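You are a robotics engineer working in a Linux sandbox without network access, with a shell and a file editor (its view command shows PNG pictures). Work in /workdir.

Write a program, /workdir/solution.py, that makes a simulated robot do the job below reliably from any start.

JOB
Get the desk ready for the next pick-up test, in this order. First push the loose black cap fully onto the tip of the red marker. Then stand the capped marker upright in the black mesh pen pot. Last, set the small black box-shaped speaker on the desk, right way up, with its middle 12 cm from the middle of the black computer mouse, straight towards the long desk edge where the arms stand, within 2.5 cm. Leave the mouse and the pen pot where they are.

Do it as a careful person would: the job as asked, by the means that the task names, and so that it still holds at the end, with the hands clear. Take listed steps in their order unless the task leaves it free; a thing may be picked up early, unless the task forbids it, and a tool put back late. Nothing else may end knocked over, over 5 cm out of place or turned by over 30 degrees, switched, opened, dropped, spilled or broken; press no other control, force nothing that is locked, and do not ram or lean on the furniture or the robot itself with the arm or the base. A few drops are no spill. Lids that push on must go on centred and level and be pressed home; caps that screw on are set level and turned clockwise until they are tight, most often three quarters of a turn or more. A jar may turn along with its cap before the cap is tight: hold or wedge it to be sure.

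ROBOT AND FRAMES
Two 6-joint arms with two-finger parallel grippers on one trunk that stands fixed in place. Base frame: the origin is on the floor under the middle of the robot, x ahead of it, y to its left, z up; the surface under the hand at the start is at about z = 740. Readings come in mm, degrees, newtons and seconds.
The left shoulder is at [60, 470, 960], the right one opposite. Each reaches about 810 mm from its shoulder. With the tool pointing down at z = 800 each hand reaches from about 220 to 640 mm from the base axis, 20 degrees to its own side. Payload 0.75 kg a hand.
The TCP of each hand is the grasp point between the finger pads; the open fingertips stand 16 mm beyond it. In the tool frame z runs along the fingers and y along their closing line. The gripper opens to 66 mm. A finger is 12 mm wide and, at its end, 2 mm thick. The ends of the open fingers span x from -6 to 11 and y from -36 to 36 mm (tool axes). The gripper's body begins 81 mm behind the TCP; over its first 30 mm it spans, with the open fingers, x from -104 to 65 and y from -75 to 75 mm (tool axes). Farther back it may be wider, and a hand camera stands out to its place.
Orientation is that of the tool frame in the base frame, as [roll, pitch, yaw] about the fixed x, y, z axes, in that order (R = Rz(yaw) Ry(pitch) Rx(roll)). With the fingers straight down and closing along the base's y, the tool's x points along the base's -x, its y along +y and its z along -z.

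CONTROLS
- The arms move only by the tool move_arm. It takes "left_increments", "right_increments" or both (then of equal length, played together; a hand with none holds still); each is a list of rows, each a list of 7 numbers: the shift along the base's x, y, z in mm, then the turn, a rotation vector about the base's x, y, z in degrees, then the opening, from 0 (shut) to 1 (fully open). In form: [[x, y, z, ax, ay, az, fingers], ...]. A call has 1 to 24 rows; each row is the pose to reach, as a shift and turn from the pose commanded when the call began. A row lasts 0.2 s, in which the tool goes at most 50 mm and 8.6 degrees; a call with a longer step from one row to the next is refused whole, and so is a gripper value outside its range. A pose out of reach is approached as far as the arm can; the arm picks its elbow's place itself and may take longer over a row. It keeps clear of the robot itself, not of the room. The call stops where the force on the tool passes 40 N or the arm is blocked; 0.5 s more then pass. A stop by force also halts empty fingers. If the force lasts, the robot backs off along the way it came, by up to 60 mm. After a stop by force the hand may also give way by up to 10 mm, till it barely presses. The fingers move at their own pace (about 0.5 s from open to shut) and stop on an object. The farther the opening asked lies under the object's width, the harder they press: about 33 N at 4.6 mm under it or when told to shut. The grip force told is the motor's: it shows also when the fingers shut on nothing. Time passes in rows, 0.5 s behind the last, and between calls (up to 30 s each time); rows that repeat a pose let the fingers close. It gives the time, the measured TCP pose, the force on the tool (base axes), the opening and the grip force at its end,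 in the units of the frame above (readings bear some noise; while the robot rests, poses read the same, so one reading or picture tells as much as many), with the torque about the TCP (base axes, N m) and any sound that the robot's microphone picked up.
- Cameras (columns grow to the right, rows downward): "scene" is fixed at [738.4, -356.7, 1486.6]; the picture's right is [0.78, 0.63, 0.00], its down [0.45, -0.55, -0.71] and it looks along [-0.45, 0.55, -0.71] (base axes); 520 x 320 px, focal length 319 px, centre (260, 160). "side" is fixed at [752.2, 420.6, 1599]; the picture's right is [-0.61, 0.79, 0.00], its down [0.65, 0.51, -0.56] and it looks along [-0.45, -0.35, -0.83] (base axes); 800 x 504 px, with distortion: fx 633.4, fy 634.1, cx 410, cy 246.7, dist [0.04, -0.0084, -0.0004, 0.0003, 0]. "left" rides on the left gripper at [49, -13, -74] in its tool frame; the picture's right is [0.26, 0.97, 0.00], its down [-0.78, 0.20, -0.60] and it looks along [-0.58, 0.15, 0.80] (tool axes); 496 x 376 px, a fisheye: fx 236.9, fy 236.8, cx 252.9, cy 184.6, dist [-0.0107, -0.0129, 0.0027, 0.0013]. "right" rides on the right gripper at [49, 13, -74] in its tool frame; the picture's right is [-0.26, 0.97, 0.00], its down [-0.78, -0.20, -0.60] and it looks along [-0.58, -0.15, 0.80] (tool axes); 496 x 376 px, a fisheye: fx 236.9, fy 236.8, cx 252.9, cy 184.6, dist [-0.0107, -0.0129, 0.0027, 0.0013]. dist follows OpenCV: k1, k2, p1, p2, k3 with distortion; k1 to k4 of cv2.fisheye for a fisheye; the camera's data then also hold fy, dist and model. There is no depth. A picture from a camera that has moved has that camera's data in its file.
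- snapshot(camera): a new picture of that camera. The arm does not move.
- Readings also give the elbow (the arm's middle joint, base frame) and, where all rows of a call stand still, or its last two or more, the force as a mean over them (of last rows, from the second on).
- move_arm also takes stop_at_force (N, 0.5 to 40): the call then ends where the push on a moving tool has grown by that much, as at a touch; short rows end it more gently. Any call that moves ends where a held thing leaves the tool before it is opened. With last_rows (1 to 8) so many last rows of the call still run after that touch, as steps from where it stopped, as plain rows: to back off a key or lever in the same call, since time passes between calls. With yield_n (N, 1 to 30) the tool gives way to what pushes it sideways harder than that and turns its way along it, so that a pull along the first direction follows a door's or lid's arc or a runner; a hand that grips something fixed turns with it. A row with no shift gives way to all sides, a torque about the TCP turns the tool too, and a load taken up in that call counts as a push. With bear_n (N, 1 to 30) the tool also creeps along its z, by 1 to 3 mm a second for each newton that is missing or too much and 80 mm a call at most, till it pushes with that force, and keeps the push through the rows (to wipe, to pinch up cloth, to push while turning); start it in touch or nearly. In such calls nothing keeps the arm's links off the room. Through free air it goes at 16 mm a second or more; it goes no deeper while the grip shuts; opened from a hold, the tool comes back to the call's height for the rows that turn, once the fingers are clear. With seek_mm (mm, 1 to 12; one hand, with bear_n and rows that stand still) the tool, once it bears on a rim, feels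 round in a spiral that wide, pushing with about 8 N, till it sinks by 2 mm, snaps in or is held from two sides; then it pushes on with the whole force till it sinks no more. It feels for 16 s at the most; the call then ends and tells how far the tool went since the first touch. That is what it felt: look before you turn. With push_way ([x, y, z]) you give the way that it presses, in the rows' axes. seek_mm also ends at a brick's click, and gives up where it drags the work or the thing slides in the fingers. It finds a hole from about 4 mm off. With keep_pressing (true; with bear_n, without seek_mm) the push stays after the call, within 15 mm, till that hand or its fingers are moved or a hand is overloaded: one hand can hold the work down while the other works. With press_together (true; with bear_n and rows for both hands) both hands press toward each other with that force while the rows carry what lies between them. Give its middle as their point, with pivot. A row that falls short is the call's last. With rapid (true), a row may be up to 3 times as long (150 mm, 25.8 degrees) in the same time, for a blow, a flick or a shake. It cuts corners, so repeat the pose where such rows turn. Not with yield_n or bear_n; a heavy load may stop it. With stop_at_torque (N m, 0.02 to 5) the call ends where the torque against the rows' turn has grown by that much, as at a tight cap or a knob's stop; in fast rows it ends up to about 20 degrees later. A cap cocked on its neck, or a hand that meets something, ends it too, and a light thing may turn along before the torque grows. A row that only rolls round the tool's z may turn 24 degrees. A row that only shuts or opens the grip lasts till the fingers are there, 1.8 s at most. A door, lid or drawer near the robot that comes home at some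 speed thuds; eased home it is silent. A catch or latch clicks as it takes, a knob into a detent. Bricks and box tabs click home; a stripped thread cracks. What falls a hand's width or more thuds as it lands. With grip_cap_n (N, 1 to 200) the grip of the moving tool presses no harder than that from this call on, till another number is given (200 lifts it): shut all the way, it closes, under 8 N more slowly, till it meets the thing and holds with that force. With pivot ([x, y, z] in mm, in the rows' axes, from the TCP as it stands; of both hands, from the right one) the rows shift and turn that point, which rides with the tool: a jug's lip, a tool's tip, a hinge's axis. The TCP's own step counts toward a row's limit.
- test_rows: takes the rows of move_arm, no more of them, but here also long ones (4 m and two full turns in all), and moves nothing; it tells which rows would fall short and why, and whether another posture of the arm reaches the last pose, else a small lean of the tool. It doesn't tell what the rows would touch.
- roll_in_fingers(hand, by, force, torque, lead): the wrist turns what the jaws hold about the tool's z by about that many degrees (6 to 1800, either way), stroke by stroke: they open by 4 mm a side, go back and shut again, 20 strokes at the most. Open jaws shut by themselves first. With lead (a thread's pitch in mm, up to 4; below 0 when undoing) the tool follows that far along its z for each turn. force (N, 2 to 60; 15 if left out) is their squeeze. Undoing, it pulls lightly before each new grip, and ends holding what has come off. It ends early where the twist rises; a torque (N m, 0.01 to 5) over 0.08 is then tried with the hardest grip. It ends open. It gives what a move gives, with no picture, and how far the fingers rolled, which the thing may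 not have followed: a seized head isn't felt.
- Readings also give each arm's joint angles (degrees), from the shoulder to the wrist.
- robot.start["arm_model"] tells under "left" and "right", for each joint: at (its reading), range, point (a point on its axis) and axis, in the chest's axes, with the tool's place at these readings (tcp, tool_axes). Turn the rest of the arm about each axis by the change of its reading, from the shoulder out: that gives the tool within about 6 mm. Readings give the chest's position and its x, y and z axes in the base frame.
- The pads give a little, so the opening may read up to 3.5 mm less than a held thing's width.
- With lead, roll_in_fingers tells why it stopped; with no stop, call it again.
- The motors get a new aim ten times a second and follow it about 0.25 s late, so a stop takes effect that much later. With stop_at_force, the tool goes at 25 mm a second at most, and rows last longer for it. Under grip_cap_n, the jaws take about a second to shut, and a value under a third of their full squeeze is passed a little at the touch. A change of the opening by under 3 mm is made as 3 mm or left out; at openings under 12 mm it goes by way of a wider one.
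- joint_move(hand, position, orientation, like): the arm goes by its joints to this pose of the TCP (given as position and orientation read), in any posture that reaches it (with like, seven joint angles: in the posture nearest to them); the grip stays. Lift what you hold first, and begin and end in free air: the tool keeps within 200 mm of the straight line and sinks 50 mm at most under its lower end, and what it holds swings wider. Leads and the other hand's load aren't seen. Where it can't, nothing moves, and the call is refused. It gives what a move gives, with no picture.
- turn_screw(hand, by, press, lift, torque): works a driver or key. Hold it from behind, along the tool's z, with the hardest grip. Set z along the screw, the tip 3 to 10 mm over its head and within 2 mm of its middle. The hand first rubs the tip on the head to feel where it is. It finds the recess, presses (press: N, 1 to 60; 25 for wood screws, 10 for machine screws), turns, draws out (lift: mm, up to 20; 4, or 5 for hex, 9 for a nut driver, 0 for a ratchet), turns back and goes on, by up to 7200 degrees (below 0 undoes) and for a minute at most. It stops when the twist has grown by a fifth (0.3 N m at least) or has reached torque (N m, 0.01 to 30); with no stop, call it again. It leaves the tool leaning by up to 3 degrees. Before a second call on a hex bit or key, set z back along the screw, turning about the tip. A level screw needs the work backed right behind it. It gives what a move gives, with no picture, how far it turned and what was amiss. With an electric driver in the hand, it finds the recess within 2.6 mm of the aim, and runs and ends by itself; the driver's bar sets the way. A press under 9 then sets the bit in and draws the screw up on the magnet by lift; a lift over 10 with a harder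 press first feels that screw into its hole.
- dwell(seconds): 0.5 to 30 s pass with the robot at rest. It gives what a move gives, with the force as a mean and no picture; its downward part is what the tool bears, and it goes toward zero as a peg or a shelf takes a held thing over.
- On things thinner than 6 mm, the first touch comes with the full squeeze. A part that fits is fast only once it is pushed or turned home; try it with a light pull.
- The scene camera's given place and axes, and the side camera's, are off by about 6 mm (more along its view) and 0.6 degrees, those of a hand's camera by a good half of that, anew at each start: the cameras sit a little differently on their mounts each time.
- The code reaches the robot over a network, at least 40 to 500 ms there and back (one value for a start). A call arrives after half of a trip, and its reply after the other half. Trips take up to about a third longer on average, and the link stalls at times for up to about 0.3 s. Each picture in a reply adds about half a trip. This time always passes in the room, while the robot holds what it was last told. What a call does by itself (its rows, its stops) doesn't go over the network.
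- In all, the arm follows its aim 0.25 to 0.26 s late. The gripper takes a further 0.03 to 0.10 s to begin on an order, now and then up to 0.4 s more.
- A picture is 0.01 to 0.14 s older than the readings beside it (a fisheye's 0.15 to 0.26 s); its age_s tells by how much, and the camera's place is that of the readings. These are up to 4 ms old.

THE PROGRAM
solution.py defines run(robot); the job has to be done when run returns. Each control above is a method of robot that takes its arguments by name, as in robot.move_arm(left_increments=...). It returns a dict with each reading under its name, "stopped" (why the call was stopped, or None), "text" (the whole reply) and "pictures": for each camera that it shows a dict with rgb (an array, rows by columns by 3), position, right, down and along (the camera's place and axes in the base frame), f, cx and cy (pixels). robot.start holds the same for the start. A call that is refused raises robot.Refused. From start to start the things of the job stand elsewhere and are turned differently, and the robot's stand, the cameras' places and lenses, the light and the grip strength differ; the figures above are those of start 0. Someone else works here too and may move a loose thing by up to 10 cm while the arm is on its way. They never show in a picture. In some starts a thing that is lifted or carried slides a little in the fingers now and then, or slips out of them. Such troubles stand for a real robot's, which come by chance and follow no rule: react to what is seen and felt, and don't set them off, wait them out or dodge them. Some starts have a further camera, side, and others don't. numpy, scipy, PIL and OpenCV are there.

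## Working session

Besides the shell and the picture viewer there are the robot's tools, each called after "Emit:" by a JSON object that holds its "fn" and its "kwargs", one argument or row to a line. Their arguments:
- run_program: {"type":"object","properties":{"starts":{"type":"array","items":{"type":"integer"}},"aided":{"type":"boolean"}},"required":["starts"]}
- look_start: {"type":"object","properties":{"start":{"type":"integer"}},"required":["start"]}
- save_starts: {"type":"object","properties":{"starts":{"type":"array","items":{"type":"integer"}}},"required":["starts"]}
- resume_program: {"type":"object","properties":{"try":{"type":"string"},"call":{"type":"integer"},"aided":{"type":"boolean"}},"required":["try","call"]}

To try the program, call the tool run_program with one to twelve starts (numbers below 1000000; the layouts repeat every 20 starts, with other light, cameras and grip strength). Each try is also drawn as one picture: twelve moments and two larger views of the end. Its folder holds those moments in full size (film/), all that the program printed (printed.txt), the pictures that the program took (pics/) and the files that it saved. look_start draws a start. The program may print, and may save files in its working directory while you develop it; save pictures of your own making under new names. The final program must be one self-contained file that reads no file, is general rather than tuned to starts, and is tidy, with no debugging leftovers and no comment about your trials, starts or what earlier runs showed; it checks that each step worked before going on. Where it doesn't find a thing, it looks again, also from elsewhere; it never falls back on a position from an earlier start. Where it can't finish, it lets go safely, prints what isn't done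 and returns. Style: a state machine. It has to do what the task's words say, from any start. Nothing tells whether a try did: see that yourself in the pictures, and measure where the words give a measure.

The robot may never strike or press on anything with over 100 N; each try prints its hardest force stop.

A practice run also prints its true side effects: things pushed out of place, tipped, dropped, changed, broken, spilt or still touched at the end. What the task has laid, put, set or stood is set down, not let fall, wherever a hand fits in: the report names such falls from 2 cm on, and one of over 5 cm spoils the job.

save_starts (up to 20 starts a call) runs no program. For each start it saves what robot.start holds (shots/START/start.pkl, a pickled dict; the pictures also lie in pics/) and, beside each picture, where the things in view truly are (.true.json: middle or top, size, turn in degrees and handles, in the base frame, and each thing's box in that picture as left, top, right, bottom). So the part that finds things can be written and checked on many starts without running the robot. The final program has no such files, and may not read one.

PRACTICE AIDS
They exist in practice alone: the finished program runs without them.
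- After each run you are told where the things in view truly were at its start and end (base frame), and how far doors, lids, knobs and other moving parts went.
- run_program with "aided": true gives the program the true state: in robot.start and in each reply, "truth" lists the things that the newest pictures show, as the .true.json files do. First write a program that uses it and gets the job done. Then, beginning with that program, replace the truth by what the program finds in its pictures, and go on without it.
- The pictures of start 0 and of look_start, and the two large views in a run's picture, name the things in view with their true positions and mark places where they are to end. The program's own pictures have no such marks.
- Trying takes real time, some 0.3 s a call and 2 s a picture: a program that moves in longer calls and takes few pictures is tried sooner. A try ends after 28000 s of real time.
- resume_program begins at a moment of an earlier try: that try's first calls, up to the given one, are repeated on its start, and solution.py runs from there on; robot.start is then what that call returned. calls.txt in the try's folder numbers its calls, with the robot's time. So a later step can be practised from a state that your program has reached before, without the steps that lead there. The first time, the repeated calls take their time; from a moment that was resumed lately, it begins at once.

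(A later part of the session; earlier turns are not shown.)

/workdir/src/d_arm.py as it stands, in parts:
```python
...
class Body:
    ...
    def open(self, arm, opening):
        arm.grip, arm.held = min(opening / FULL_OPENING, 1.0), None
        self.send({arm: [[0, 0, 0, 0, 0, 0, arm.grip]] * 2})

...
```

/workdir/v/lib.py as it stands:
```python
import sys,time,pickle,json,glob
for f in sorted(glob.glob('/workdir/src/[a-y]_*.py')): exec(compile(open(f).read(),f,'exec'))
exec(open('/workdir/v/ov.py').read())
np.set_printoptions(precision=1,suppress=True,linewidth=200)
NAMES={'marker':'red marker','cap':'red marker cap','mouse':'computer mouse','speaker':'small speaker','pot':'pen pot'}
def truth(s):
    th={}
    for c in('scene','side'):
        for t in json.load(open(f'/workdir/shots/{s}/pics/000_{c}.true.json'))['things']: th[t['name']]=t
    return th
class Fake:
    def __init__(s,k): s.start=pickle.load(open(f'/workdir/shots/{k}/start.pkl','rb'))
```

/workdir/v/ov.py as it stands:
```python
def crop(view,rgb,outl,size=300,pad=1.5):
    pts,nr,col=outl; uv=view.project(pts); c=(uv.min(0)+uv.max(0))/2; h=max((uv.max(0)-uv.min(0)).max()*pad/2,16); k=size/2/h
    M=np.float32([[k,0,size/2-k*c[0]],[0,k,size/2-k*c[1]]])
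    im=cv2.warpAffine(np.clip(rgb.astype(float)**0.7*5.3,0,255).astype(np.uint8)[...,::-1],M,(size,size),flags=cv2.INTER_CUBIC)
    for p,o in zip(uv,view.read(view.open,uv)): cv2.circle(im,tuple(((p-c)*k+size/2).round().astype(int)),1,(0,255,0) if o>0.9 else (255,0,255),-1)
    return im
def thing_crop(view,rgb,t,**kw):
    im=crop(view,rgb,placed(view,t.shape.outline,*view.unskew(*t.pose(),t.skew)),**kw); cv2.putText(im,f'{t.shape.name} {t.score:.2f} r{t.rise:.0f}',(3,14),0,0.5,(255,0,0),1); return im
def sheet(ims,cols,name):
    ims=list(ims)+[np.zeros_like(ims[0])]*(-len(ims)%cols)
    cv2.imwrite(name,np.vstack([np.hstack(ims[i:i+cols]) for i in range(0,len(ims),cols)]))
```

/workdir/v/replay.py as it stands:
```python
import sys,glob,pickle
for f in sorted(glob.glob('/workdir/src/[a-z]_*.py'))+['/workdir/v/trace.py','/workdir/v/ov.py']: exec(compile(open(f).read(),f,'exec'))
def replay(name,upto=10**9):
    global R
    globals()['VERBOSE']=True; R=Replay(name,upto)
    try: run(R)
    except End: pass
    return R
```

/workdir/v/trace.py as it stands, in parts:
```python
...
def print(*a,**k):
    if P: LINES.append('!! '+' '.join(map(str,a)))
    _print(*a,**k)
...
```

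```bash
cd /workdir; cat src/h_job.py; cat dev/x10.py; cat v/trace.py
```

```text
# ---------------------------------------------------------------- the job

SPEAKER_OFFSET = np.array([-120.0, 0])      # from the mouse, towards the desk's edge at the robot
LOOKOUTS = [(480, 110), (600, 40), (400, 20), (560, 220)]
MOST_TROUBLES, MOST_PICKS = 14, 24


@dataclass
class Route:
    """How a thing gets into a hand: `arm` takes it, and sets it down for the `takers` if there are any."""
    cost: float
    name: str
    arm: Arm
    grips: Grips
    takers: list = None


class Job:
    """The state machine: each state is a method that gives the next one, or None at the end."""

    def __init__(self, robot):
        self.robot = robot
        self.body = Body(robot)
        self.arms = self.body.arms
        self.eyes = Eyes(self.body)
        self.random = np.random.default_rng(0)
        self.things, self.picks = {}, []
        self.looked = 0         # the number of moves made when the desk was last seen
        self.join = None        # while the cap is being put on
        self.relay = None       # an arm that is to set its load down, and the arms that are to take it
        self.capped = self.stood = self.placed = False

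    def run(self):
        state, troubles = self.begin, 0
        while state:
            try:
                state = state()
            except (Trouble, self.robot.Refused) as trouble:
                print(f'{state.__name__}: {trouble}')
                troubles += 1
                state = self.recover if troubles < MOST_TROUBLES and len(self.picks) < MOST_PICKS else self.give_up
        steps = {'capping the marker': self.capped, 'standing the marker in the pot': self.stood,
                 'setting the speaker down before the mouse': self.placed}
        undone = [step for step, done in steps.items() if not done]
        print('Not done: ' + '; '.join(undone) if undone else 'The desk is ready.')

    # ---- states

    def begin(self):
        pictures = self.robot.start['pictures']
        for arm in self.arms:
            self.eyes.calibrate(arm, pictures[arm.name])
        self.things = self.eyes.survey(self.on_desk(), pictures)
        return self.survey if self.needed() - set(self.things) else self.choose

    def survey(self):
        """Look at the whole desk, from other places too if need be, and judge what is done."""
        found = {}
        for lookout in LOOKOUTS:
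            for arm in sorted(self.arms, key=lambda a: not a.held):
                self.withdraw(arm, lookout if lookout[1] > 100 or arm.side > 0 else (lookout[0], 250))
            found = {**found, **self.eyes.survey(self.on_desk())}
            self.things.update(found)
            self.looked = self.body.moves
            if self.capped and not self.holder('marker') and 'pot' in found:
                lying = 'marker' in found and found['marker'].score > 0.7
                self.stood = self.eyes.red_in(found['pot']) and (self.stood or not lying)
            if self.stood:
                self.things.pop('marker', None)
            missing = self.needed() - set(found)
            if not missing:
                self.placed = self.stood and not self.holder('speaker') and norm(
                    found['speaker'].xy - found['mouse'].xy - SPEAKER_OFFSET) < 14
                return self.choose
        raise Trouble('not in sight: ' + ', '.join(sorted(missing)))

    def choose(self):
        if self.relay:
            return self.pass_on
        if not self.capped:
            return self.cap_marker if self.holder('marker') and self.holder('cap') else self.fetch_parts
        if not self.stood:
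            return self.stand_marker if self.holder('marker') else self.fetch_marker
        if not self.placed:
            return self.place_speaker if self.holder('speaker') else self.fetch_speaker
        return None

    def fetch_parts(self):
        """Take the next step towards having the marker in one hand and the cap in the other."""
        plans = []
        for holder, capper in (self.arms, self.arms[::-1]):
            if self.holder('marker') in (None, holder) and self.holder('cap') in (None, capper):
                plans.append([self.route(name, [arm], sequel) for name, arm, sequel in (
                    ('marker', holder, lambda arm, held: 0),
                    ('cap', capper, lambda arm, held: self.standing(arm, with_cap_on(held)).cost)) if not arm.held])
        routes = min(plans, key=lambda plan: sum(route.cost for route in plan))
        return self.take(min(routes, key=lambda route: not route.takers))

    def fetch_marker(self):
        return self.take(self.route('marker', self.arms, lambda arm, held: self.standing(arm, held).cost))

    def fetch_speaker(self):
        return self.take(self.route('speaker', self.arms, lambda arm, held: self.delivery(arm, held).cost))

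    def pass_on(self):
        """Set a thing on bare desk, where it can be taken with a better grip."""
        arm, takers = self.relay
        self.put_aside(arm, takers)
        self.relay = None
        self.withdraw(arm)
        return self.choose

    def cap_marker(self):
        body, holder, capper = self.body, self.holder('marker'), self.holder('cap')
        for arm in self.arms:
            self.eyes.check_hold(arm)
            if not arm.held.fit_for_capping():
                self.relay = arm, [arm]
                return self.choose
        holding, capping = plan_meeting(holder, capper, self.others(), self.eyes, self.random)
        if not np.isfinite(holding.cost):
            raise Trouble('the hands cannot meet')
        self.travel(capper, capping.position - 50 * capping.axes @ capper.held.axes[:, 0], capping.axes)
        self.travel(holder, holding.position, holding.axes)
        self.glance()
        body.settle(holder, holding.position, holding.axes, within=4)
        body.reach(capper, capping.position, capping.axes, within=4)
        self.join = Join(body, self.eyes, holder, capper)
        self.join.align()
        self.join.slide_on(self.random)
        self.join.press()
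        capper.held = with_cap_on(Held(CAP, *self.join.in_fingers(1, self.join.values)))
        self.capped, self.join = True, None
        body.open(holder, 40)
        body.glide(holder, holder.position - 55 * holder.axes[:, 2], holder.axes)
        self.eyes.check_hold(capper)
        return self.choose

    def stand_marker(self):
        body, arm = self.body, self.holder('marker')
        self.withdraw(body.other(arm))
        pose = self.standing(arm, arm.held)
        if not np.isfinite(pose.cost):
            self.relay = arm, [body.other(arm)]
            return self.choose
        outward = unit(pose.axes[:, 2] * [1, 1, 0])
        self.travel(arm, pose.position + 125 * Z - 120 * outward + 40 * np.cross(Z, outward), pose.axes)
        self.eyes.check_hold(arm)
        for within, height in ((9, 50), (6, 14)):
            pot = self.look_closely(arm, 'pot', within)
            pose = self.feasible(self.standing(arm, arm.held, pose.axes), 'pot')
            foot = pose.position + pose.axes @ (arm.held.origin - MARKER_LENGTH * arm.held.axes[:, 0])
            centred = pose.position + np.append(pot.xy - foot[:2], 0)
            if height > 20:
                body.reach(arm, centred + 118 * Z, arm.as_read(pose.axes), within=3)
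            body.reach(arm, (centred if height > 20 else pose.position) + height * Z, arm.as_read(pose.axes), within=3)
        self.let_go(arm, pose, 40)
        self.stood = True
        return self.survey

    def place_speaker(self):
        arm = self.holder('speaker')
        pose = self.delivery(arm, arm.held)
        if not np.isfinite(pose.cost):
            self.relay = arm, [self.body.other(arm)]
            return self.choose
        self.set_down(arm, pose)
        return self.survey

    def recover(self):
        """Get the hands into free air."""
        for arm in self.arms:
            self.rise(arm)
        return self.survey

    def give_up(self):
        """Set down what the hands hold, as low as can be, and take them away."""
        for arm in self.arms:
            for step in (self.rise, self.put_aside, self.withdraw):
                try:
                    step(arm)
                except (Trouble, self.robot.Refused) as trouble:
                    print(f'give_up: {trouble}')

    # ---- what is where

    def holder(self, name):
        return next((arm for arm in self.arms if arm.held and arm.held.shape.name == name), None)

    def on_desk(self):
        """The shapes that may be on the desk now."""
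        parts = [CAPPED] if self.capped else [MARKER, CAP] + [FALLEN_CAP] * ('cap' in self.picks)
        return [shape for shape in [MOUSE, POT, SPEAKER] + parts if not self.holder(shape.name)]

    def needed(self):
        return {shape.name for shape in self.on_desk()} - ({'marker'} if self.stood else set())

    def others(self, *names):
        """The things on the desk, but for the named ones."""
        return [replace(thing, shape=FULL_POT) if name == 'pot' and self.stood else thing
                for name, thing in self.things.items() if name not in names]

    def glance(self):
        """Make sure that nobody has moved a thing while the hands were on their way."""
        if self.looked < self.body.moves:
            self.looked = self.body.moves
            found = self.eyes.survey([thing.shape for thing in self.things.values()])
            moved = {name: thing for name, thing in found.items() if 25 < norm(thing.xy - self.things[name].xy) < 140}
            self.things.update(moved)
            if moved:
                raise Trouble('moved meanwhile: ' + ', '.join(moved))

    def look_closely(self, arm, name, within):
        self.glance()
        thing = self.eyes.close_look(arm, self.things[name], within)
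        if thing is None:
            raise Trouble(f'the {name} is not where it was')
        self.things[name] = thing
        return thing

    # ---- plans

    @staticmethod
    def feasible(pose, goal):
        if not np.isfinite(pose.cost):
            raise Trouble(f'the hand cannot get at the {goal}')
        return pose

    def standing(self, arm, held, like=None):
        return plan_standing(arm, held, self.things['pot'], self.others('pot', 'marker', 'cap'), like)

    def delivery(self, arm, held):
        return plan_delivery(arm, held, self.things['mouse'].xy + SPEAKER_OFFSET, self.others('speaker'))

    def route(self, name, arms, sequel):
        """The cheapest way to get a thing into one of some hands, counting the cost of what follows."""
        thing, others = self.things[name], self.others(name)
        routes, sequels = [], {}
        for arm in arms:
            for pitch in GRIPS[thing.shape].pitches:
                grips = replace(GRIPS[thing.shape], pitches=(pitch,))
                pose = plan_grasp(arm, thing, grips, others)
                following = sequel(arm, pose.held)
                sequels[arm] = min(following, sequels.get(arm, np.inf))
                routes.append(Route(pose.cost + following, name, arm, grips))
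        least = min(sequels.values())
        for arm in self.arms:
            cost = plan_grasp(arm, thing, any_grips(thing.shape), others).cost + 6 * bool(arm.held)
            routes.append(Route(cost + least + 7 + 4 * self.picks.count(name), name, arm, any_grips(thing.shape),
                                [taker for taker in arms if sequels[taker] < least + 2]))
        return min(routes, key=lambda route: route.cost)

    # ---- moves

    def travel(self, arm, position, axes):
        self.glance()
        self.body.travel(arm, position, axes, self.others())

    def take(self, route):
        arm = self.feasible(route, route.name).arm
        if len(self.picks) >= MOST_PICKS:
            raise Trouble('too many attempts')
        self.put_aside(arm)
        self.withdraw(self.body.other(arm))
        self.pick(arm, route.name, route.grips)
        self.relay = route.takers and (arm, route.takers)
        return self.choose

    def pick(self, arm, name, grips):
        """Close in on a thing, looking at it twice on the way, and lift it."""
        body, others = self.body, self.others(name)
        pose = self.feasible(plan_grasp(arm, self.things[name], grips, others), name)
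        arm.grip = grips.opening / FULL_OPENING
        self.travel(arm, pose.back(100), arm.as_read(pose.axes))
        for within, distance in ((9, 55 if name == 'speaker' else 38), (6, 12)):
            thing = self.look_closely(arm, name, within)
            pose = self.feasible(plan_grasp(arm, thing, grips, others, pose.axes), name)
            body.reach(arm, pose.back(distance), arm.as_read(pose.axes), within=1 + distance / 12)
        axes = arm.as_read(pose.axes)
        if thing.shape is CAP:
            body.reach(arm, pose.position, axes, step=8)
        else:
            body.reach(arm, pose.position + 5 * Z, axes, step=8)
            if thing.shape is not SPEAKER:
                body.open(arm, 19)
            height = body.touch_down(arm, pose.position - grips.clear * Z, axes)
            body.glide(arm, np.append(pose.position[:2], height + grips.clear + 1), axes)
        body.shut(arm)
        self.picks.append(name)
        width = thing.shape.size[int(abs(pose.held.axes[1, 1]) > 0.5)]
        if not width - 5 < arm.opening < width + 2.5:
            body.open(arm, grips.opening)
            raise Trouble(f'the fingers have not closed properly on the {name}')
        arm.held = pose.held
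        del self.things[name]
        body.glide(arm, arm.position + 25 * Z, arm.axes, step=12)

    def put_aside(self, arm, takers=None):
        """Set what a hand holds on bare desk."""
        if arm.held:
            self.withdraw(self.body.other(arm))
            pose = self.feasible(plan_relay(arm, arm.held, takers or [arm], self.others(), self.eyes), 'bare desk')
            self.set_down(arm, pose)

    def set_down(self, arm, pose):
        """Carry a thing to where it would lie in a pose of the tool, however it sits in the fingers by then."""
        shape = pose.held.shape
        axes, origin = pose.axes @ pose.held.axes, pose.position + pose.axes @ pose.held.origin
        self.travel(arm, pose.position + 28 * Z, arm.as_read(pose.axes))
        self.glance()
        self.eyes.check_hold(arm)
        pose = self.feasible(plan_levelling(arm, axes, origin, self.others()), 'desk')
        self.body.reach(arm, pose.position + 10 * Z, arm.as_read(pose.axes), within=2, step=12)
        self.let_go(arm, pose, GRIPS[shape].opening)
        rest = axes @ shape.axes.T
        self.things[shape.name] = Thing(shape, origin - rest @ shape.origin, np.degrees(np.arctan2(rest[1, 0], rest[0, 0])))

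    def let_go(self, arm, pose, opening):
        """Lower a held thing till it is borne, open the fingers and draw the hand back."""
        body, axes = self.body, arm.as_read(pose.axes)
        position = np.append(pose.position[:2], body.touch_down(arm, pose.position, axes))
        body.glide(arm, position, axes, free=False)
        if pose.held.shape is SPEAKER:
            self.work_loose(arm, position, axes)
        body.open(arm, opening)
        body.glide(arm, arm.position - 55 * arm.axes[:, 2] + 5 * Z, arm.axes, step=15)

    def work_loose(self, arm, position, axes):
        """Part the fingers a little, and rock the speaker on the desk for as long as its frame hangs on one."""
        body, held = self.body, arm.held
        foot = position + axes @ held.origin
        rocked = [(foot + rock @ (position - foot) - 10 * Z, rock @ axes) for rock in about(axes[:, 1], [22, -22])]
        body.open(arm, arm.opening + 13)
        rocked = [pose for pose in rocked if np.isfinite(arm.strain(arm.solve(*pose)))
                  and gap_to_room(arm.spheres(arm.solve(*pose)), self.others()) > 0]
        for pose in [*rocked * 4, None]:
            body.reach(arm, position + 16 * Z, axes, within=3, step=8)
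            if self.eyes.left_behind(arm, held, arm.position[2] - position[2]) or not pose:
                return
            for stage in ((position - 3 * Z, axes), pose, (position, axes)):
                body.glide(arm, *stage, step=8, free=False)

    def rise(self, arm):
        """Lift a hand till it and its load are clear of the other's, of the desk and of the things on it."""
        join, self.join = self.join, None
        if join:
            join.draw_apart()
        centres, radii = arm.spheres()
        for lift in range(0, 150, 10):
            spheres = centres + lift * Z, radii
            if min(gap_to_room(spheres, self.others()), (spheres[0][:, 2] - radii).min() - DESK) > 20:
                break
        if lift:
            self.body.glide(arm, arm.position + lift * Z, arm.axes, step=15)

    def withdraw(self, arm, lookout=(480, 330)):
        """Take a hand out of the other's way: up to a lookout, or with its load low over bare desk."""
        pose = plan_waiting(arm, self.others(), self.eyes) if arm.held else Pose()
        position, axes = (pose.position + 25 * Z, pose.axes) if np.isfinite(pose.cost) else arm.lookout(*lookout)
        if norm(position - arm.position) > 30:
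            arm.grip = 0 if arm.held else 1
            self.travel(arm, position, axes)


def run(robot):
    Job(robot).run()
LIGHTLY=False
def stroke(s,gaps,shift=np.zeros(3)):
    capper,mouth=s.hands[1],s.in_fingers(1,s.values)[1]
    if LIGHTLY: capper.slack[1:3]*=0.3
    s.body.follow(capper,[capper.solve_lightly(*s.aim(g,shift),mouth) if LIGHTLY else capper.solve(*s.aim(g,shift)) for g in gaps],free=False)
    say('   stroke',gaps[-1],s.offset())
def slide(s,random):
    global LIGHTLY
    out=[]
    for n in range(14):
        shift=np.zeros(3); rec=[]; LIGHTLY=n%2
        for k in range(8):
            r=np.array([0,*random.normal(0,0.4*(k>0),2)])
            s.stroke((-7,-7,-7,-9,-11,-13,-15,-17,-19),shift+r); o=s.offset(); rec.append(f'{o[1]:.1f},{o[2]:.1f}')
            if o[0]<-16.5:
                s.stroke((-21,-24,-27),shift)
                if s.offset()[0]<-21: break
            shift[1:]-=0.3*(s.offset()-r)[1:]
        else: k=99
        LIGHTLY=0; s.stroke((-24,-20,-16,-12,-8,-8) if k<99 else (-12,-8,-8)); s.body.reach(s.hands[1],*s.aim(-8),within=1.2,step=8,lever=s.in_fingers(1,s.values)[1]); o=s.offset(); s.look()
        out.append(f'{"FL"[n%2]}{k+1}: '+' '.join(rec[-4:])+f' | {s.offset()-o}')
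    _print('\n'.join(out)); raise Exception('done')
Join.slide_on=slide; Join.stroke=stroke


# ================= dev harness
import pickle, time, traceback
np.set_printoptions(precision=1, suppress=True, linewidth=200)
TN={'marker':'red marker','cap':'red marker cap','mouse':'computer mouse','speaker':'small speaker','pot':'pen pot'}
def pack(r):
    r=dict(r)
    if r.get('pictures'): r['pictures']={k:{**p,'rgb':None} for k,p in r['pictures'].items()}
    r.pop('text',0)
    return r
class Proxy:
    def __init__(s,r): s.r=r; s.start=r.start; s.Refused=r.Refused; s.log=[('start',{},pack(r.start))]; s.T={}; s.last=r.start; s.note(r.start)
    def note(s,r):
        for t in r.get('truth') or []: s.T[t['name']]=t
    def call(s,n,k):
        r=getattr(s.r,n)(**k); s.log.append((n,k,pack(r))); s.note(r)
        if n!='snapshot':
            s.last=r
            if r.get('heard'): say('   heard',r['heard'])
            if r.get('stopped'): say('   STOPPED',r['stopped'])
        return r
    def move_arm(s,**k): return s.call('move_arm',k)
    def snapshot(s,**k): return s.call('snapshot',k)
P=None
LINES=[]
def say(*a):
    line=f'[{len(P.log)-1} {P.last["t"]:.0f}s] '+' '.join(map(str,a)); LINES.append(line)
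    if VERBOSE and not QUIET: _print(line)
_print=print; VERBOSE=False
def print(*a,**k):
    if P: LINES.append('!! '+' '.join(map(str,a)))
    _print(*a,**k)
def vs(th):
    t=P.T.get(TN[th.shape.name]); s=f'{th.shape.name[:3]} {th.base[:2].round()} h{th.heading:.0f} s{th.score:.2f}'
    return s+(f' e{(th.xy-t["centre"][:2]).round()}' if t else '')
def hook(cls,name,after=None,before=None):
    f=getattr(cls,name)
    def g(self,*a,**k):
        if before: before(self,*a,**k)
        r=f(self,*a,**k)
        if after: after(self,r,*a,**k)
        return r
    g.__name__=name; setattr(cls,name,g)
def rel():
    m,c=P.T.get('red marker'),P.T.get('red marker cap')
    return f'true d {norm(np.array(m["centre"])-c["centre"])-88:.0f}' if m and c else ''
for n in 'survey pass_on cap_marker stand_marker place_speaker recover give_up'.split(): hook(Job,n,before=lambda s,n=n:say('==',n))
hook(Job,'take',before=lambda s,r:say('== take',r.name,r.arm.name,f'{r.cost:.1f}',r.grips.pitches,[t.name for t in r.takers or []]))
def vs2(th):
    t=P.T.get(TN[th.shape.name]); return f'{th.shape.name[:3]} {th.score:.2f} e{norm(th.xy-t["centre"][:2]):.0f}' if t else vs(th)
hook(Eyes,'survey',lambda s,r,*a:say('   seen',' | '.join((vs if len(P.log)<2 else vs2)(t) for t in r.values())))
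hook(Eyes,'close_look',lambda s,r,*a:say('   close',vs(r)+f' z{r.base[2]-DESK:.0f} skew {r.skew}' if r else None))
hook(Eyes,'in_fingers',lambda s,r,a,h,g:say('   in_fingers',[(round(float(x),2),v) for x,v in r]))
hook(Eyes,'red_in',lambda s,r,*a:say('   red_in',r))
hook(Body,'touch_down',lambda s,r,a,p,x:say(f'   touch {r-p[2]:.1f}',P.last[a.name+'_wrist_force']))
hook(Body,'shut',lambda s,r,a:say('   shut',a.name,a.opening,P.last[a.name+'_grip_force']))
hook(Join,'look',lambda s,r,*a,**k:say('   look',' '.join(f'{x:.2f}' for x in r),'off',s.offset(),f't{norm(s.tilt()):.1f}',rel(),'dp',s.values[10:13],'sk',s.values[13:]))
hook(Join,'squeeze',lambda s,r,j,f:say('   squeeze',f,np.array(s.offset()),[round(float(norm(np.array(P.last[a.name+'_wrist_force']))),0) for a in s.hands]))
hook(Join,'stroke',lambda s,r,g,*a:say('   stroke',g[-1],s.offset(),P.last[s.hands[1].name+'_wrist_force']))
import glob
class End(BaseException): pass
class Replay:
    replay=1
    class Refused(Exception): pass
    def __init__(s,name,upto=10**9):
        d=glob.glob(f'/workdir/runs/{name}*')[0]; s.files={c:sorted(glob.glob(f'{d}/pics/*_{c}.png'),key=lambda f:int(f.split('/')[-1].split('_')[0])) for c in('left','right','scene','side')}
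        s.log=pickle.load(open(d+'/log.pkl','rb')); s.start=s.unpack(s.log[0][2]); s.i=0; s.upto=upto; s.rgb={}
    def unpack(s,r):
        r=dict(r)
        if r.get('pictures'): r['pictures']={k:{**p,'rgb':cv2.imread(s.files[k].pop(0))[...,::-1].copy()} for k,p in r['pictures'].items()}
        return r
    def next(s,n):
        s.i+=1
        if s.i>=len(s.log) or s.i>s.upto: raise End
        if s.log[s.i][0]!=n: print('DIVERGED at',s.i); raise End
        r=s.unpack(s.log[s.i][2])
        for k,p in (r.get('pictures') or {}).items(): s.rgb[k]=p['rgb']
        return r
    def move_arm(s,**k): return s.next('move_arm')
    def snapshot(s,**k): return s.next('snapshot')
class Resumed:
    def __init__(s,robot,name,n): s.robot=robot; s.old=Replay(name); s.n=n; s.start=s.old.start; s.Refused=robot.Refused
    def call(s,n,k):
        global QUIET
        QUIET=s.old.i<s.n-1
        return s.old.next(n) if s.old.i<s.n else getattr(s.robot,n)(**k)
    def move_arm(s,**k): return s.call('move_arm',k)
    def snapshot(s,**k): return s.call('snapshot',k)
RESUME=None; QUIET=False
def run(robot):
    global P,JOB
    if RESUME: robot=Resumed(robot,*RESUME)
    P=Proxy(robot)
    try:
        JOB=Job(P); JOB.run(); print(len(P.log),'calls, picks',JOB.picks,'pecks',sum('stroke -19' in l for l in LINES))
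    except Exception: print(traceback.format_exc()[-420:] if "done" not in traceback.format_exc()[-9:] else "done")
    finally:
        if type(robot).__name__!='Replay': pickle.dump(P.log,open('log.pkl','wb')); open('trace.txt','w').write('\n'.join(LINES)+'\n')
```

```bash
cd /workdir; ls dev v; grep -l seek_mm dev/* v/* *.py 2>/dev/null; ls runs | tr '\n' ' '; cat runs/029_start5/trace.txt | cut -c1-220 | head -60; diff <(cat src_027/g_join.py) src/g_join.py
```

```text
dev:
a1.py
a2.py
a3.py
a4.py
a5.py
arm.py
base.py
e1.py
e2.py
e3.py
e4.py
e5.py
e6.py
e7.py
e8.py
e9.py
geo.py
join.py
x1.py
x10.py
x2.py
x3.py
x4.py
x5.py
x6.py
x7.py
x8.py
x9.py

v:
a.png
b.png
c.png
cl.py
creep.py
creep2.py
ed.py
fine.py
jl.py
lib.py
o0.png
o1.png
o1.py
o2.py
o5.png
o7.png
ov.py
q.py
replay.py
slide.py
slip.py
sp.py
t1.py
t2.py
t3.py
t4.py
t5.py
t6.py
tr.py
trace.py
dev/e7.py
dev/x2.py
dev/x3.py
002_start0 003_start0 003_start3 004_start3 005_start3 006_start3 007_start3 008_start3 009_start3 010_start3 011_start3 012_start3 013_start17 014_start17 015_start17 016_start17 017_start0 017_start1 017_start2 017_start4 017_start5 017_start6 018_start1 018_start2 018_start5 018_start7 018_start8 018_start9 019_start6 019_start7 020_start5 021_start6 021_start7 022_start6 022_start9 023_start26 023_start6 024_start26 024_start6 025_start7 026_start27 026_start7 027_start10 027_start11 027_start12 027_start13 027_start14 028_start10 029_start10 029_start5 [0 0s]    seen mou [ 644. -103.] h3 s1.25 e[4. 1.] | pot [379.  90.] h0 s1.30 e[ 4. -0.] | spe [581.   0.] h153 s1.52 e[ 3. -1.] | mar [417. -51.] h-0 s1.25 e[ 4. -1.] | cap [504. -70.] h0 s0.92 e[ 4. -0.]
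[0 0s] == take marker right 0.3 (28,) []
[5 10s]    seen mou 1.19 e2 | pot 1.14 e2 | spe 0.97 e2 | mar 1.27 e3 | cap 0.92 e2
[11 26s]    seen mou 0.81 e7 | pot 1.14 e5 | spe 0.97 e5 | mar 1.62 e5 | cap 1.03 e5
[11 26s]    close mar [417. -43.] h0 s0.97 e[4. 7.] z2 skew [-1.7 -1.9 -0.8]
[16 34s]    seen mou 0.79 e3 | pot 0.72 e5 | spe 0.96 e4 | mar 1.03 e5 | cap 0.70 e4
!! fetch_parts: moved meanwhile: marker
[16 34s] == recover
[16 34s] == survey
[21 43s]    seen mou 1.29 e5 | pot 0.98 e3 | spe 1.45 e3 | mar 0.73 e1 | cap 0.95 e4
[27 58s]    seen mou 1.63 e3 | pot 1.00 e3 | spe 1.82 e2 | mar 0.87 e3 | cap 1.34 e3
[27 58s] == take marker right 13.2 (0, 15, -15, 30, -30, -42) ['left']
[32 68s]    seen mou 1.16 e4 | pot 0.74 e4 | spe 1.37 e3 | mar 1.14 e4 | cap 1.10 e4
[37 79s]    seen mou 0.81 e4 | pot 1.11 e2 | spe 1.43 e2 | mar 1.73 e2 | cap 0.97 e2
[37 79s]    close mar [373.  12.] h-1 s0.84 e[7. 2.] z1 skew [-2.2  0.  -1. ]
[42 88s]    seen mou 0.81 e5 | pot 1.04 e4 | spe 0.97 e4 | mar 1.74 e4 | cap 0.92 e4
[42 88s]    close mar [370.  16.] h-2 s0.86 e[4. 6.] z1 skew [-3.1  0.4 -1.6]
[50 105s]    STOPPED stopped in row 4 (right hand): the force on the tool passed its limit at 40 N (the readings are from after the stop); the commanded pose is now the measured one
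!! fetch_parts: stopped in row 4 (right hand): the force on the tool passed its limit at 40 N (the readings are from after the stop); the commanded pose is now the measured one
[50 105s] == recover
[51 108s] == survey
[55 108s]    seen mou 0.81 e4 | pot 0.99 e2 | spe 1.44 e2 | mar 1.83 e3 | cap 0.69 e3
[60 118s]    seen mou 1.28 e5 | pot 1.26 e3 | spe 1.95 e3 | mar 1.55 e4 | cap 0.97 e4
[65 130s]    seen mou 1.58 e2 | pot 0.98 e2 | spe 1.78 e2 | mar 0.87 e3 | cap 1.24 e2
[65 130s] == take marker right 13.2 (0, 15, -15, 30, -30, -42) ['left']
[70 140s]    seen mou 1.12 e3 | pot 0.74 e5 | spe 1.31 e4 | mar 1.18 e5 | cap 0.99 e4
[75 151s]    seen mou 0.84 e2 | pot 1.15 e1 | spe 1.49 e0 | mar 1.75 e1 | cap 0.69 e1
[75 151s]    close mar [374.  10.] h-2 s0.82 e[8. 0.] z0 skew [-3.5 -0.2 -1.6]
[80 160s]    seen mou 0.82 e5 | pot 1.08 e3 | spe 0.98 e3 | mar 1.76 e3 | cap 0.93 e4
[80 160s]    close mar [369.  14.] h-2 s0.88 e[3. 4.] z1 skew [-4.3  0.2 -2.3]
[88 178s]    STOPPED stopped in row 4 (right hand): the force on the tool passed its limit at 40 N (the readings are from after the stop); the commanded pose is now the measured one
!! fetch_parts: stopped in row 4 (right hand): the force on the tool passed its limit at 40 N (the readings are from after the stop); the commanded pose is now the measured one
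[88 178s] == recover
[89 180s] == survey
[93 180s]    seen mou 0.81 e3 | pot 1.00 e1 | spe 1.48 e1 | mar 1.87 e2 | cap 0.69 e2
[98 191s]    seen mou 1.28 e4 | pot 1.24 e3 | spe 1.96 e3 | mar 1.57 e3 | cap 0.98 e3
[103 203s]    seen mou 1.56 e2 | pot 0.97 e2 | spe 1.74 e2 | mar 0.88 e2 | cap 1.28 e2
[103 203s] == take marker left 9.2 (28,) []
[108 214s]    seen mou 1.30 e4 | pot 0.95 e3 | spe 1.46 e3 | mar 0.86 e3 | cap 1.02 e3
[114 231s]    seen mou 0.98 e4 | pot 0.86 e4 | spe 0.95 e3 | mar 1.63 e4 | cap 0.69 e4
[114 231s]    close mar [373.   8.] h-1 s0.97 e[7. 1.] z1 skew [-0.8 -1.4  0.3]
!! fetch_parts: the hand cannot get at the marker
[114 231s] == recover
[115 239s] == survey
[119 239s]    seen mou 0.80 e4 | pot 0.89 e3 | spe 0.96 e3 | mar 1.63 e3 | cap 1.06 e3
[125 256s]    seen mou 1.31 e5 | pot 1.00 e4 | spe 1.46 e4 | mar 0.86 e4 | cap 0.71 e4
[130 266s]    seen mou 1.58 e2 | pot 1.00 e3 | spe 1.71 e3 | mar 0.88 e3 | cap 1.00 e3
[130 266s] == take marker left 9.2 (28,) []
[135 276s]    seen mou 1.36 e5 | pot 1.02 e4 | spe 1.47 e4 | mar 0.87 e4 | cap 0.72 e4
[141 295s]    seen mou 0.79 e5 | pot 0.87 e4 | spe 0.95 e4 | mar 1.65 e4 | cap 0.69 e4
[141 295s]    close mar [373.   7.] h-0 s0.98 e[ 7. -0.] z1 skew [-1.5 -1.6  0.5]
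!! fetch_parts: the hand cannot get at the marker
[141 295s] == recover
[142 303s] == survey
[146 303s]    seen mou 0.99 e5 | pot 0.88 e5 | spe 0.95 e4 | mar 1.63 e5 | cap 0.69 e5
[152 320s]    seen mou 1.50 e3 | pot 1.01 e3 | spe 1.50 e3 | mar 0.86 e3 | cap 0.96 e3
[157 331s]    seen mou 1.60 e3 | pot 1.03 e4 | spe 1.79 e3 | mar 0.88 e3 | cap 1.31 e3
[157 331s] == take marker left 9.3 (28,) []
[162 342s]    seen mou 1.36 e3 | pot 0.99 e2 | spe 1.51 e2 | mar 0.87 e2 | cap 0.98 e2
[168 359s]    seen mou 0.99 e5 | pot 0.86 e5 | spe 0.96 e4 | mar 1.64 e5 | cap 0.69 e5
70a71
>         self.body.rest()
112,113c113,116
<         capper = self.hands[1]
<         self.body.follow(capper, [capper.solve(*self.aim(gap, shift)) for gap in gaps], free=False)
---
>         """Move the cap along the marker's line, with shoulder and elbow at rest, which would stick and jerk."""
>         capper, mouth = self.hands[1], self.in_fingers(1, self.values)[1]
>         capper.slack[1:3] *= 0.3
>         self.body.follow(capper, [capper.solve_lightly(*self.aim(gap, shift), mouth) for gap in gaps], free=False)
```

```bash
cd /workdir; python3 v/q.py 029_start5 43 51 | cut -c1-250; cat v/q.py; cat dev/x3.py | head -30; ls runs/029_start5 runs/029_start5/pics | head -60
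```

```text
fetch_parts: moved meanwhile: marker
[43 96s] r 3 q [ 68.8  45.6  82.8 -41.7  39.7 101.4] dq [-0.96  4.17 -2.8  -1.49 -2.28  0.86] lag [-0.25  0.78 -1.54  0.83 -0.03 -0.73] F [-5.3, -12.5, 6.6]
[44 98s] r 2 q [ 68.4  46.1  82.7 -42.2  38.5 101.4] dq [-0.41  0.51 -0.11 -0.57 -1.14 -0.01] lag [-0.45  1.17 -2.07  1.39  0.41 -1.42] F [-9.4, -17.1, 9.3]
[45 99s] r 2 q [ 68.4  46.3  82.4 -42.1  38.7 101.4] dq [ 0.01  0.12 -0.25  0.09  0.21  0.05] lag [-0.67  1.45 -2.34  2.16  1.01 -1.97] F [-11.3, -20.2, 10.6]
[46 100s] r 2 q [ 68.3  46.2  82.5 -41.8  38.4 100.7] dq [-0.11 -0.05  0.09  0.37 -0.28 -0.75] lag [-0.89  1.5  -1.29  2.01  0.33 -1.54] F [-1.8, 8.6, 13.9]
[47 101s] r 2 q [ 68.3  46.2  82.5 -41.8  38.4 100.7] dq [-0.   -0.01  0.03 -0.01 -0.01  0.01] lag [-1.14  1.52 -0.98  1.52 -0.16 -0.88] F [-5.8, 0.8, 15.1]
[48 102s] r 2 q [ 68.3  46.1  82.6 -41.7  38.3 101.4] dq [-0.06 -0.05  0.04  0.07 -0.09  0.69] lag [-1.18  1.91 -2.26  1.86  0.82 -1.37] F [-10.0, -11.8, 13.2]
[49 104s] r 2 q [ 68.1  46.2  82.5 -41.5  38.6 101.4] dq [-0.12  0.09 -0.07  0.18  0.25  0.04] lag [-1.06  1.81 -2.19  1.68  0.57 -1.41] F [-11.5, -15.2, 13.6]
[50 105s]    STOPPED stopped in row 4 (right hand): the force on the tool passed its limit at 40 N (the readings are from after the stop); the commanded pose is now the measured one
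[50 105s] r 4 q [ 68.3  46.4  82.2 -42.2  39.1 101.9] dq [ 0.2   0.2  -0.25 -0.64  0.48  0.47] lag [-1.    3.45 -2.61  1.03 -0.55 -1.07] F [-2.3, -2.1, 5.0]
fetch_parts: stopped in row 4 (right hand): the force on the tool passed its limit at 40 N (the readings are from after the stop); the commanded pose is now the measured one
[50 105s] == recover
[51 108s] r 6 q [ 68.1  40.4  81.9 -36.8  43.9  95.1] dq [-0.23 -6.04 -0.31  5.36  4.82 -6.79] lag [ 0.23 -1.81 -0.34 -0.15  0.82 -0.09] F [0.7, -1.6, -8.8]
[51 108s] == survey
# q.py RUN FROM TO : joints, lag and force per call
exec(open('v/replay.py').read())
name,a,b=sys.argv[1],int(sys.argv[2]),int(sys.argv[3])
_say=say
def say(*x):
    if a<=len(P.log)-1<=b: _say(*x)
_send=Body.send
def send(s,rows,**o):
    cmd={arm:arm.command.copy() for arm in rows}; q0={arm:arm.joints for arm in rows}
    try: _send(s,rows,**o)
    finally:
        if a<=len(P.log)-1<=b:
            for arm in rows: _say(arm.name[0],len(rows[arm]),'q',arm.joints,'dq',np.array2string(arm.joints-q0[arm],precision=2),'lag',np.array2string(cmd[arm]-arm.joints,precision=2),'F',P.last[arm.name+'_wrist_force'])
Body.send=send
replay(name,b)
RESUME=('013',114)
def exp(s):
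    b=s.body; M,C=s.hands; rng=np.random.default_rng(1); Body.follow=_follow
    def lat():
        (axes,tip),(ca,mouth)=s.part(0,s.values),s.part(1,s.values); return (mouth-tip)@axes
    def wiggle(off,amp,d0,d1,period=5.3,n=23):
        axes=s.part(0,s.values)[0]; p0,tool=s.aim(d0); p1,_=s.aim(d1); k=np.arange(1,n+1)[:,None]; sh=k/n
        ang=2*np.pi*k/period; r=amp*abs(np.sin(np.pi*k/7.7))
        path=p0+sh*(p1-p0)+off+r*(np.cos(ang)*axes[:,1]+np.sin(ang)*axes[:,2])
        b.follow({C:C.solve(path,tool)},free=False)
    def pecks(off):
        corr=np.zeros(3)
        for n in range(1,13):
            axes=s.part(0,s.values)[0]
            b.follow({C:C.solve(*map(np.array,zip(*[(lambda p,t:(p+off+axes@corr,t))(*s.aim(d)) for d in(-7,-7,-7,-9,-11,-13,-15,-17,-19)])))},free=False)
            l=lat()
            if l[0]<-16: return n
            corr[1:]-=0.3*l[1:]
        return 99
    def slow(off):
        for n in range(1,4):
            wiggle(off,2.5,-11,-17.5); b.follow({C:[C.solve(*s.aim(-19))]},free=False)
            if lat()[0]<-16: return n
        return 99
    def seek(off):
        a=s.part(0,s.values)[0][:,0]
        for n in range(1,3):
            r=P.r.move_arm(**{C.name+'_increments':[[0]*7]*10},bear_n=6,seek_mm=4,push_way=(-a).tolist())
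            for A in b.arms: A.read(r)
            C.restart(); print('   seek',lat(),r['t'],[x for x in r['text'].split('\n') if 'feel' in x or 'felt' in x or 'touch' in x or 'sank' in x][:1])
runs/029_start5:
calls.txt
film
film.png
log.pkl
pics
printed.txt
solution.py
trace.txt

runs/029_start5/pics:
000_left.json
000_left.png
000_right.json
000_right.png
000_scene.json
000_scene.png
000_side.json
000_side.png
003_scene.json
003_scene.png
004_side.json
004_side.png
005_left.json
005_left.png
006_right.json
006_right.png
010_scene.json
010_scene.png
011_side.json
011_side.png
012_left.json
012_left.png
013_right.json
013_right.png
016_scene.json
016_scene.png
017_side.json
017_side.png
018_left.json
018_left.png
019_right.json
019_right.png
022_scene.json
022_scene.png
023_side.json
023_side.png
024_left.json
024_left.png
025_right.json
025_right.png
029_scene.json
029_scene.png
030_side.json
030_side.png
031_left.json
031_left.png
032_right.json
032_right.png
035_scene.json
```

```bash
cd /workdir; cat > v/mont.py <<'E'
import sys,cv2,numpy as np,glob
run=glob.glob(f'/workdir/runs/{sys.argv[1]}*')[0]
ims=[]
for n in sys.argv[2:]:
    f=glob.glob(f'{run}/pics/{n}*.png')[0]; im=cv2.imread(f); h=376; im=cv2.resize(im,(int(im.shape[1]*h/im.shape[0]),h)); ims.append(im)
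cv2.imwrite('/workdir/v/a.png',np.hstack(ims))
E
ls runs/029_start5/pics | grep png | tr '\n' ' ' | cut -c1-900; python3 v/mont.py 029_start5 044_right 055_side 057_right
```

```text
000_left.png 000_right.png 000_scene.png 000_side.png 003_scene.png 004_side.png 005_left.png 006_right.png 010_scene.png 011_side.png 012_left.png 013_right.png 016_scene.png 017_side.png 018_left.png 019_right.png 022_scene.png 023_side.png 024_left.png 025_right.png 029_scene.png 030_side.png 031_left.png 032_right.png 035_scene.png 036_side.png 037_left.png 038_right.png 041_scene.png 042_side.png 043_left.png 044_right.png 047_scene.png 048_side.png 049_left.png 050_right.png 062_scene.png 063_side.png 064_left.png 065_right.png 068_scene.png 069_side.png 070_left.png 071_right.png 074_scene.png 075_side.png 076_left.png 077_right.png 080_scene.png 081_side.png 082_left.png 083_right.png 086_scene.png 087_side.png 088_left.png 089_right.png 092_scene.png 093_side.png 094_left.png 095_right.png 107_scene.png 108_side.png 109_left.png 110_right.png 113_scene.png 114_side.png 115_left.Traceback (most recent call last):
  File "/workdir/v/mont.py", line 5, in <module>
    f=glob.glob(f'{run}/pics/{n}*.png')[0]; im=cv2.imread(f); h=376; im=cv2.resize(im,(int(im.shape[1]*h/im.shape[0]),h)); ims.append(im)
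      ~~~~~~~~~~~~~~~~~~~~~~~~~~~~~~~~~^^^
IndexError: list index out of range
```

```bash
cd /workdir; python3 v/mont.py 029_start5 050_right 063_side 065_right
```

```text
(no output)
```

View /workdir/v/a.png

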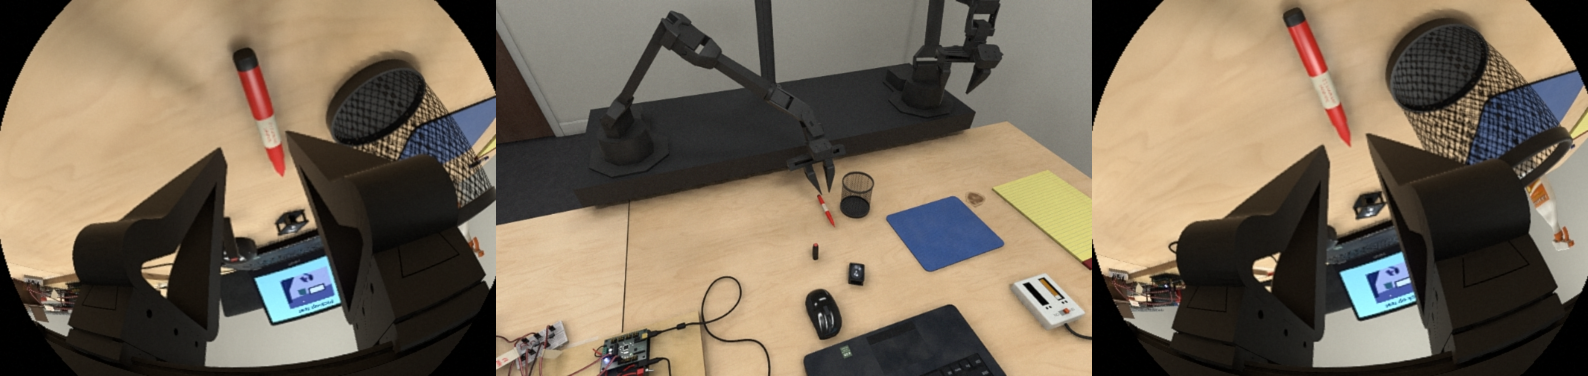

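```bash
cd /workdir; cat v/t5.py; cat v/ed.py; cat v/replay.py; ls shots | tr '\n' ' '; python3 - <<'E'
import json,glob
d=json.load(open(glob.glob('shots/5/pics/*scene*.true.json')[0]))
for t in (d if isinstance(d,list) else d.get('things',d)): print({k:v for k,v in t.items() if k in('name','centre','size','turn')})
E
```

```text
exec(open('v/lib.py').read())
import sys
MODEL={'marker':MARKER,'cap':CAP,'mouse':MOUSE,'speaker':SPEAKER,'pot':POT}
def rs(r): return f'{r.name[:3]} {r.arm.name[0]} {r.cost:.1f} p{r.grips.pitches[0] if len(r.grips.pitches)==1 else "*"} {"->"+"".join(t.name[0] for t in r.takers) if r.takers else ""}'
for s in (range(20) if len(sys.argv)<2 else map(int,sys.argv[1:])):
    r=Fake(s); r.Refused=ValueError; j=Job(r); T=truth(s); t0=time.time()
    j.things={n:Thing(sh,np.r_[T[NAMES[n]]['centre'][:2],DESK],(T[NAMES[n]]['yaw']+(0 if n=='speaker' else 90)) if sh.period else 0) for n,sh in MODEL.items()}
    j.eyes.map_desk([j.eyes.view(c,r.start['pictures'][c]) for c in j.eyes.cameras],j.things)
    log=[]
    def take(route):
        arm=route.arm; log.append(rs(route))
        if not np.isfinite(route.cost): raise Trouble('inf')
        p=plan_grasp(arm,j.things[route.name],route.grips,j.others(route.name)); arm.held=p.held; del j.things[route.name]
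        arm.position,arm.axes=p.position,p.axes
        if route.takers:
            p=plan_relay(arm,arm.held,route.takers,j.others(),j.eyes); shape=p.held.shape
            axes = p.axes @ p.held.axes @ shape.axes.T; base = p.position + p.axes @ p.held.origin - axes @ shape.origin
            j.things[route.name]=Thing(shape,base,np.degrees(np.arctan2(axes[1, 0], axes[0, 0]))); arm.held=None; j.picks.append(route.name)
            log.append(f'[{p.cost:.1f} {base[:2].round()} {j.things[route.name].heading:.0f}]')
        elif route.name=='marker':
            p=plan_waiting(arm,j.others(),j.eyes); log.append(f'w{p.cost:.1f}')
    j.take=take
    try:
        while not(j.holder('marker') and j.holder('cap')) and len(log)<9: j.fetch_parts()
        M,C=j.holder('marker'),j.holder('cap'); t1=time.time()
        a,b=plan_meeting(M,C,j.others(),j.eyes,j.random); log.append(f'meet {a.cost:.1f} {(a.position+a.axes@M.held.origin).round()} {(10*a.axes@M.held.axes[:,0]).round()} {time.time()-t1:.1f}s')
        M.held=C.held=None; j.capped=j.stood=True
        while not j.holder('speaker') and len(log)<14: j.fetch_speaker()
    except Trouble as e: log.append(str(e))
    print(s,' | '.join(log),'%.0fs'%(time.time()-t0))
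def sub(f,a,b):
    f='/workdir/'+(f if '/' in f else __import__('glob').glob(f'/workdir/src/{f}_*.py')[0][9:])
    s=open(f).read(); assert a in s,(f,a); open(f,'w').write(s.replace(a,b,1))
def between(f,a,z,b):
    f='/workdir/'+(f if '/' in f else __import__('glob').glob(f'/workdir/src/{f}_*.py')[0][9:])
    s=open(f).read(); i=s.index(a); j=s.index(z,i+len(a)) if z else len(s); open(f,'w').write(s[:i]+b+s[j:])
import sys,glob,pickle
for f in sorted(glob.glob('/workdir/src/[a-z]_*.py'))+['/workdir/v/trace.py','/workdir/v/ov.py']: exec(compile(open(f).read(),f,'exec'))
def replay(name,upto=10**9):
    global R
    globals()['VERBOSE']=True; R=Replay(name,upto)
    try: run(R)
    except End: pass
    return R
0 1 10 11 12 13 14 15 16 17 18 19 2 3 4 5 6 7 8 9 {'name': 'red marker', 'centre': [413.0, -50.0, 746.0], 'size': [12.0, 12.0, 126.0]}
{'name': 'pen pot', 'centre': [375.0, 90.0, 789.0], 'size': [80.0, 80.0, 98.0]}
{'name': 'small speaker', 'centre': [578.0, 1.0, 750.0], 'size': [46.0, 35.0, 20.0]}
{'name': 'desk', 'size': [2360.0, 890.0]}
{'name': 'computer mouse', 'centre': [640.0, -104.0, 760.0], 'size': [62.0, 106.0, 39.0]}
{'name': 'red marker cap', 'centre': [500.0, -70.0, 765.0], 'size': [13.0, 13.0, 50.0]}
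{'name': 'mouse mat', 'centre': [520.0, 270.0, 742.0], 'size': [230.0, 190.0, 3.0]}
```

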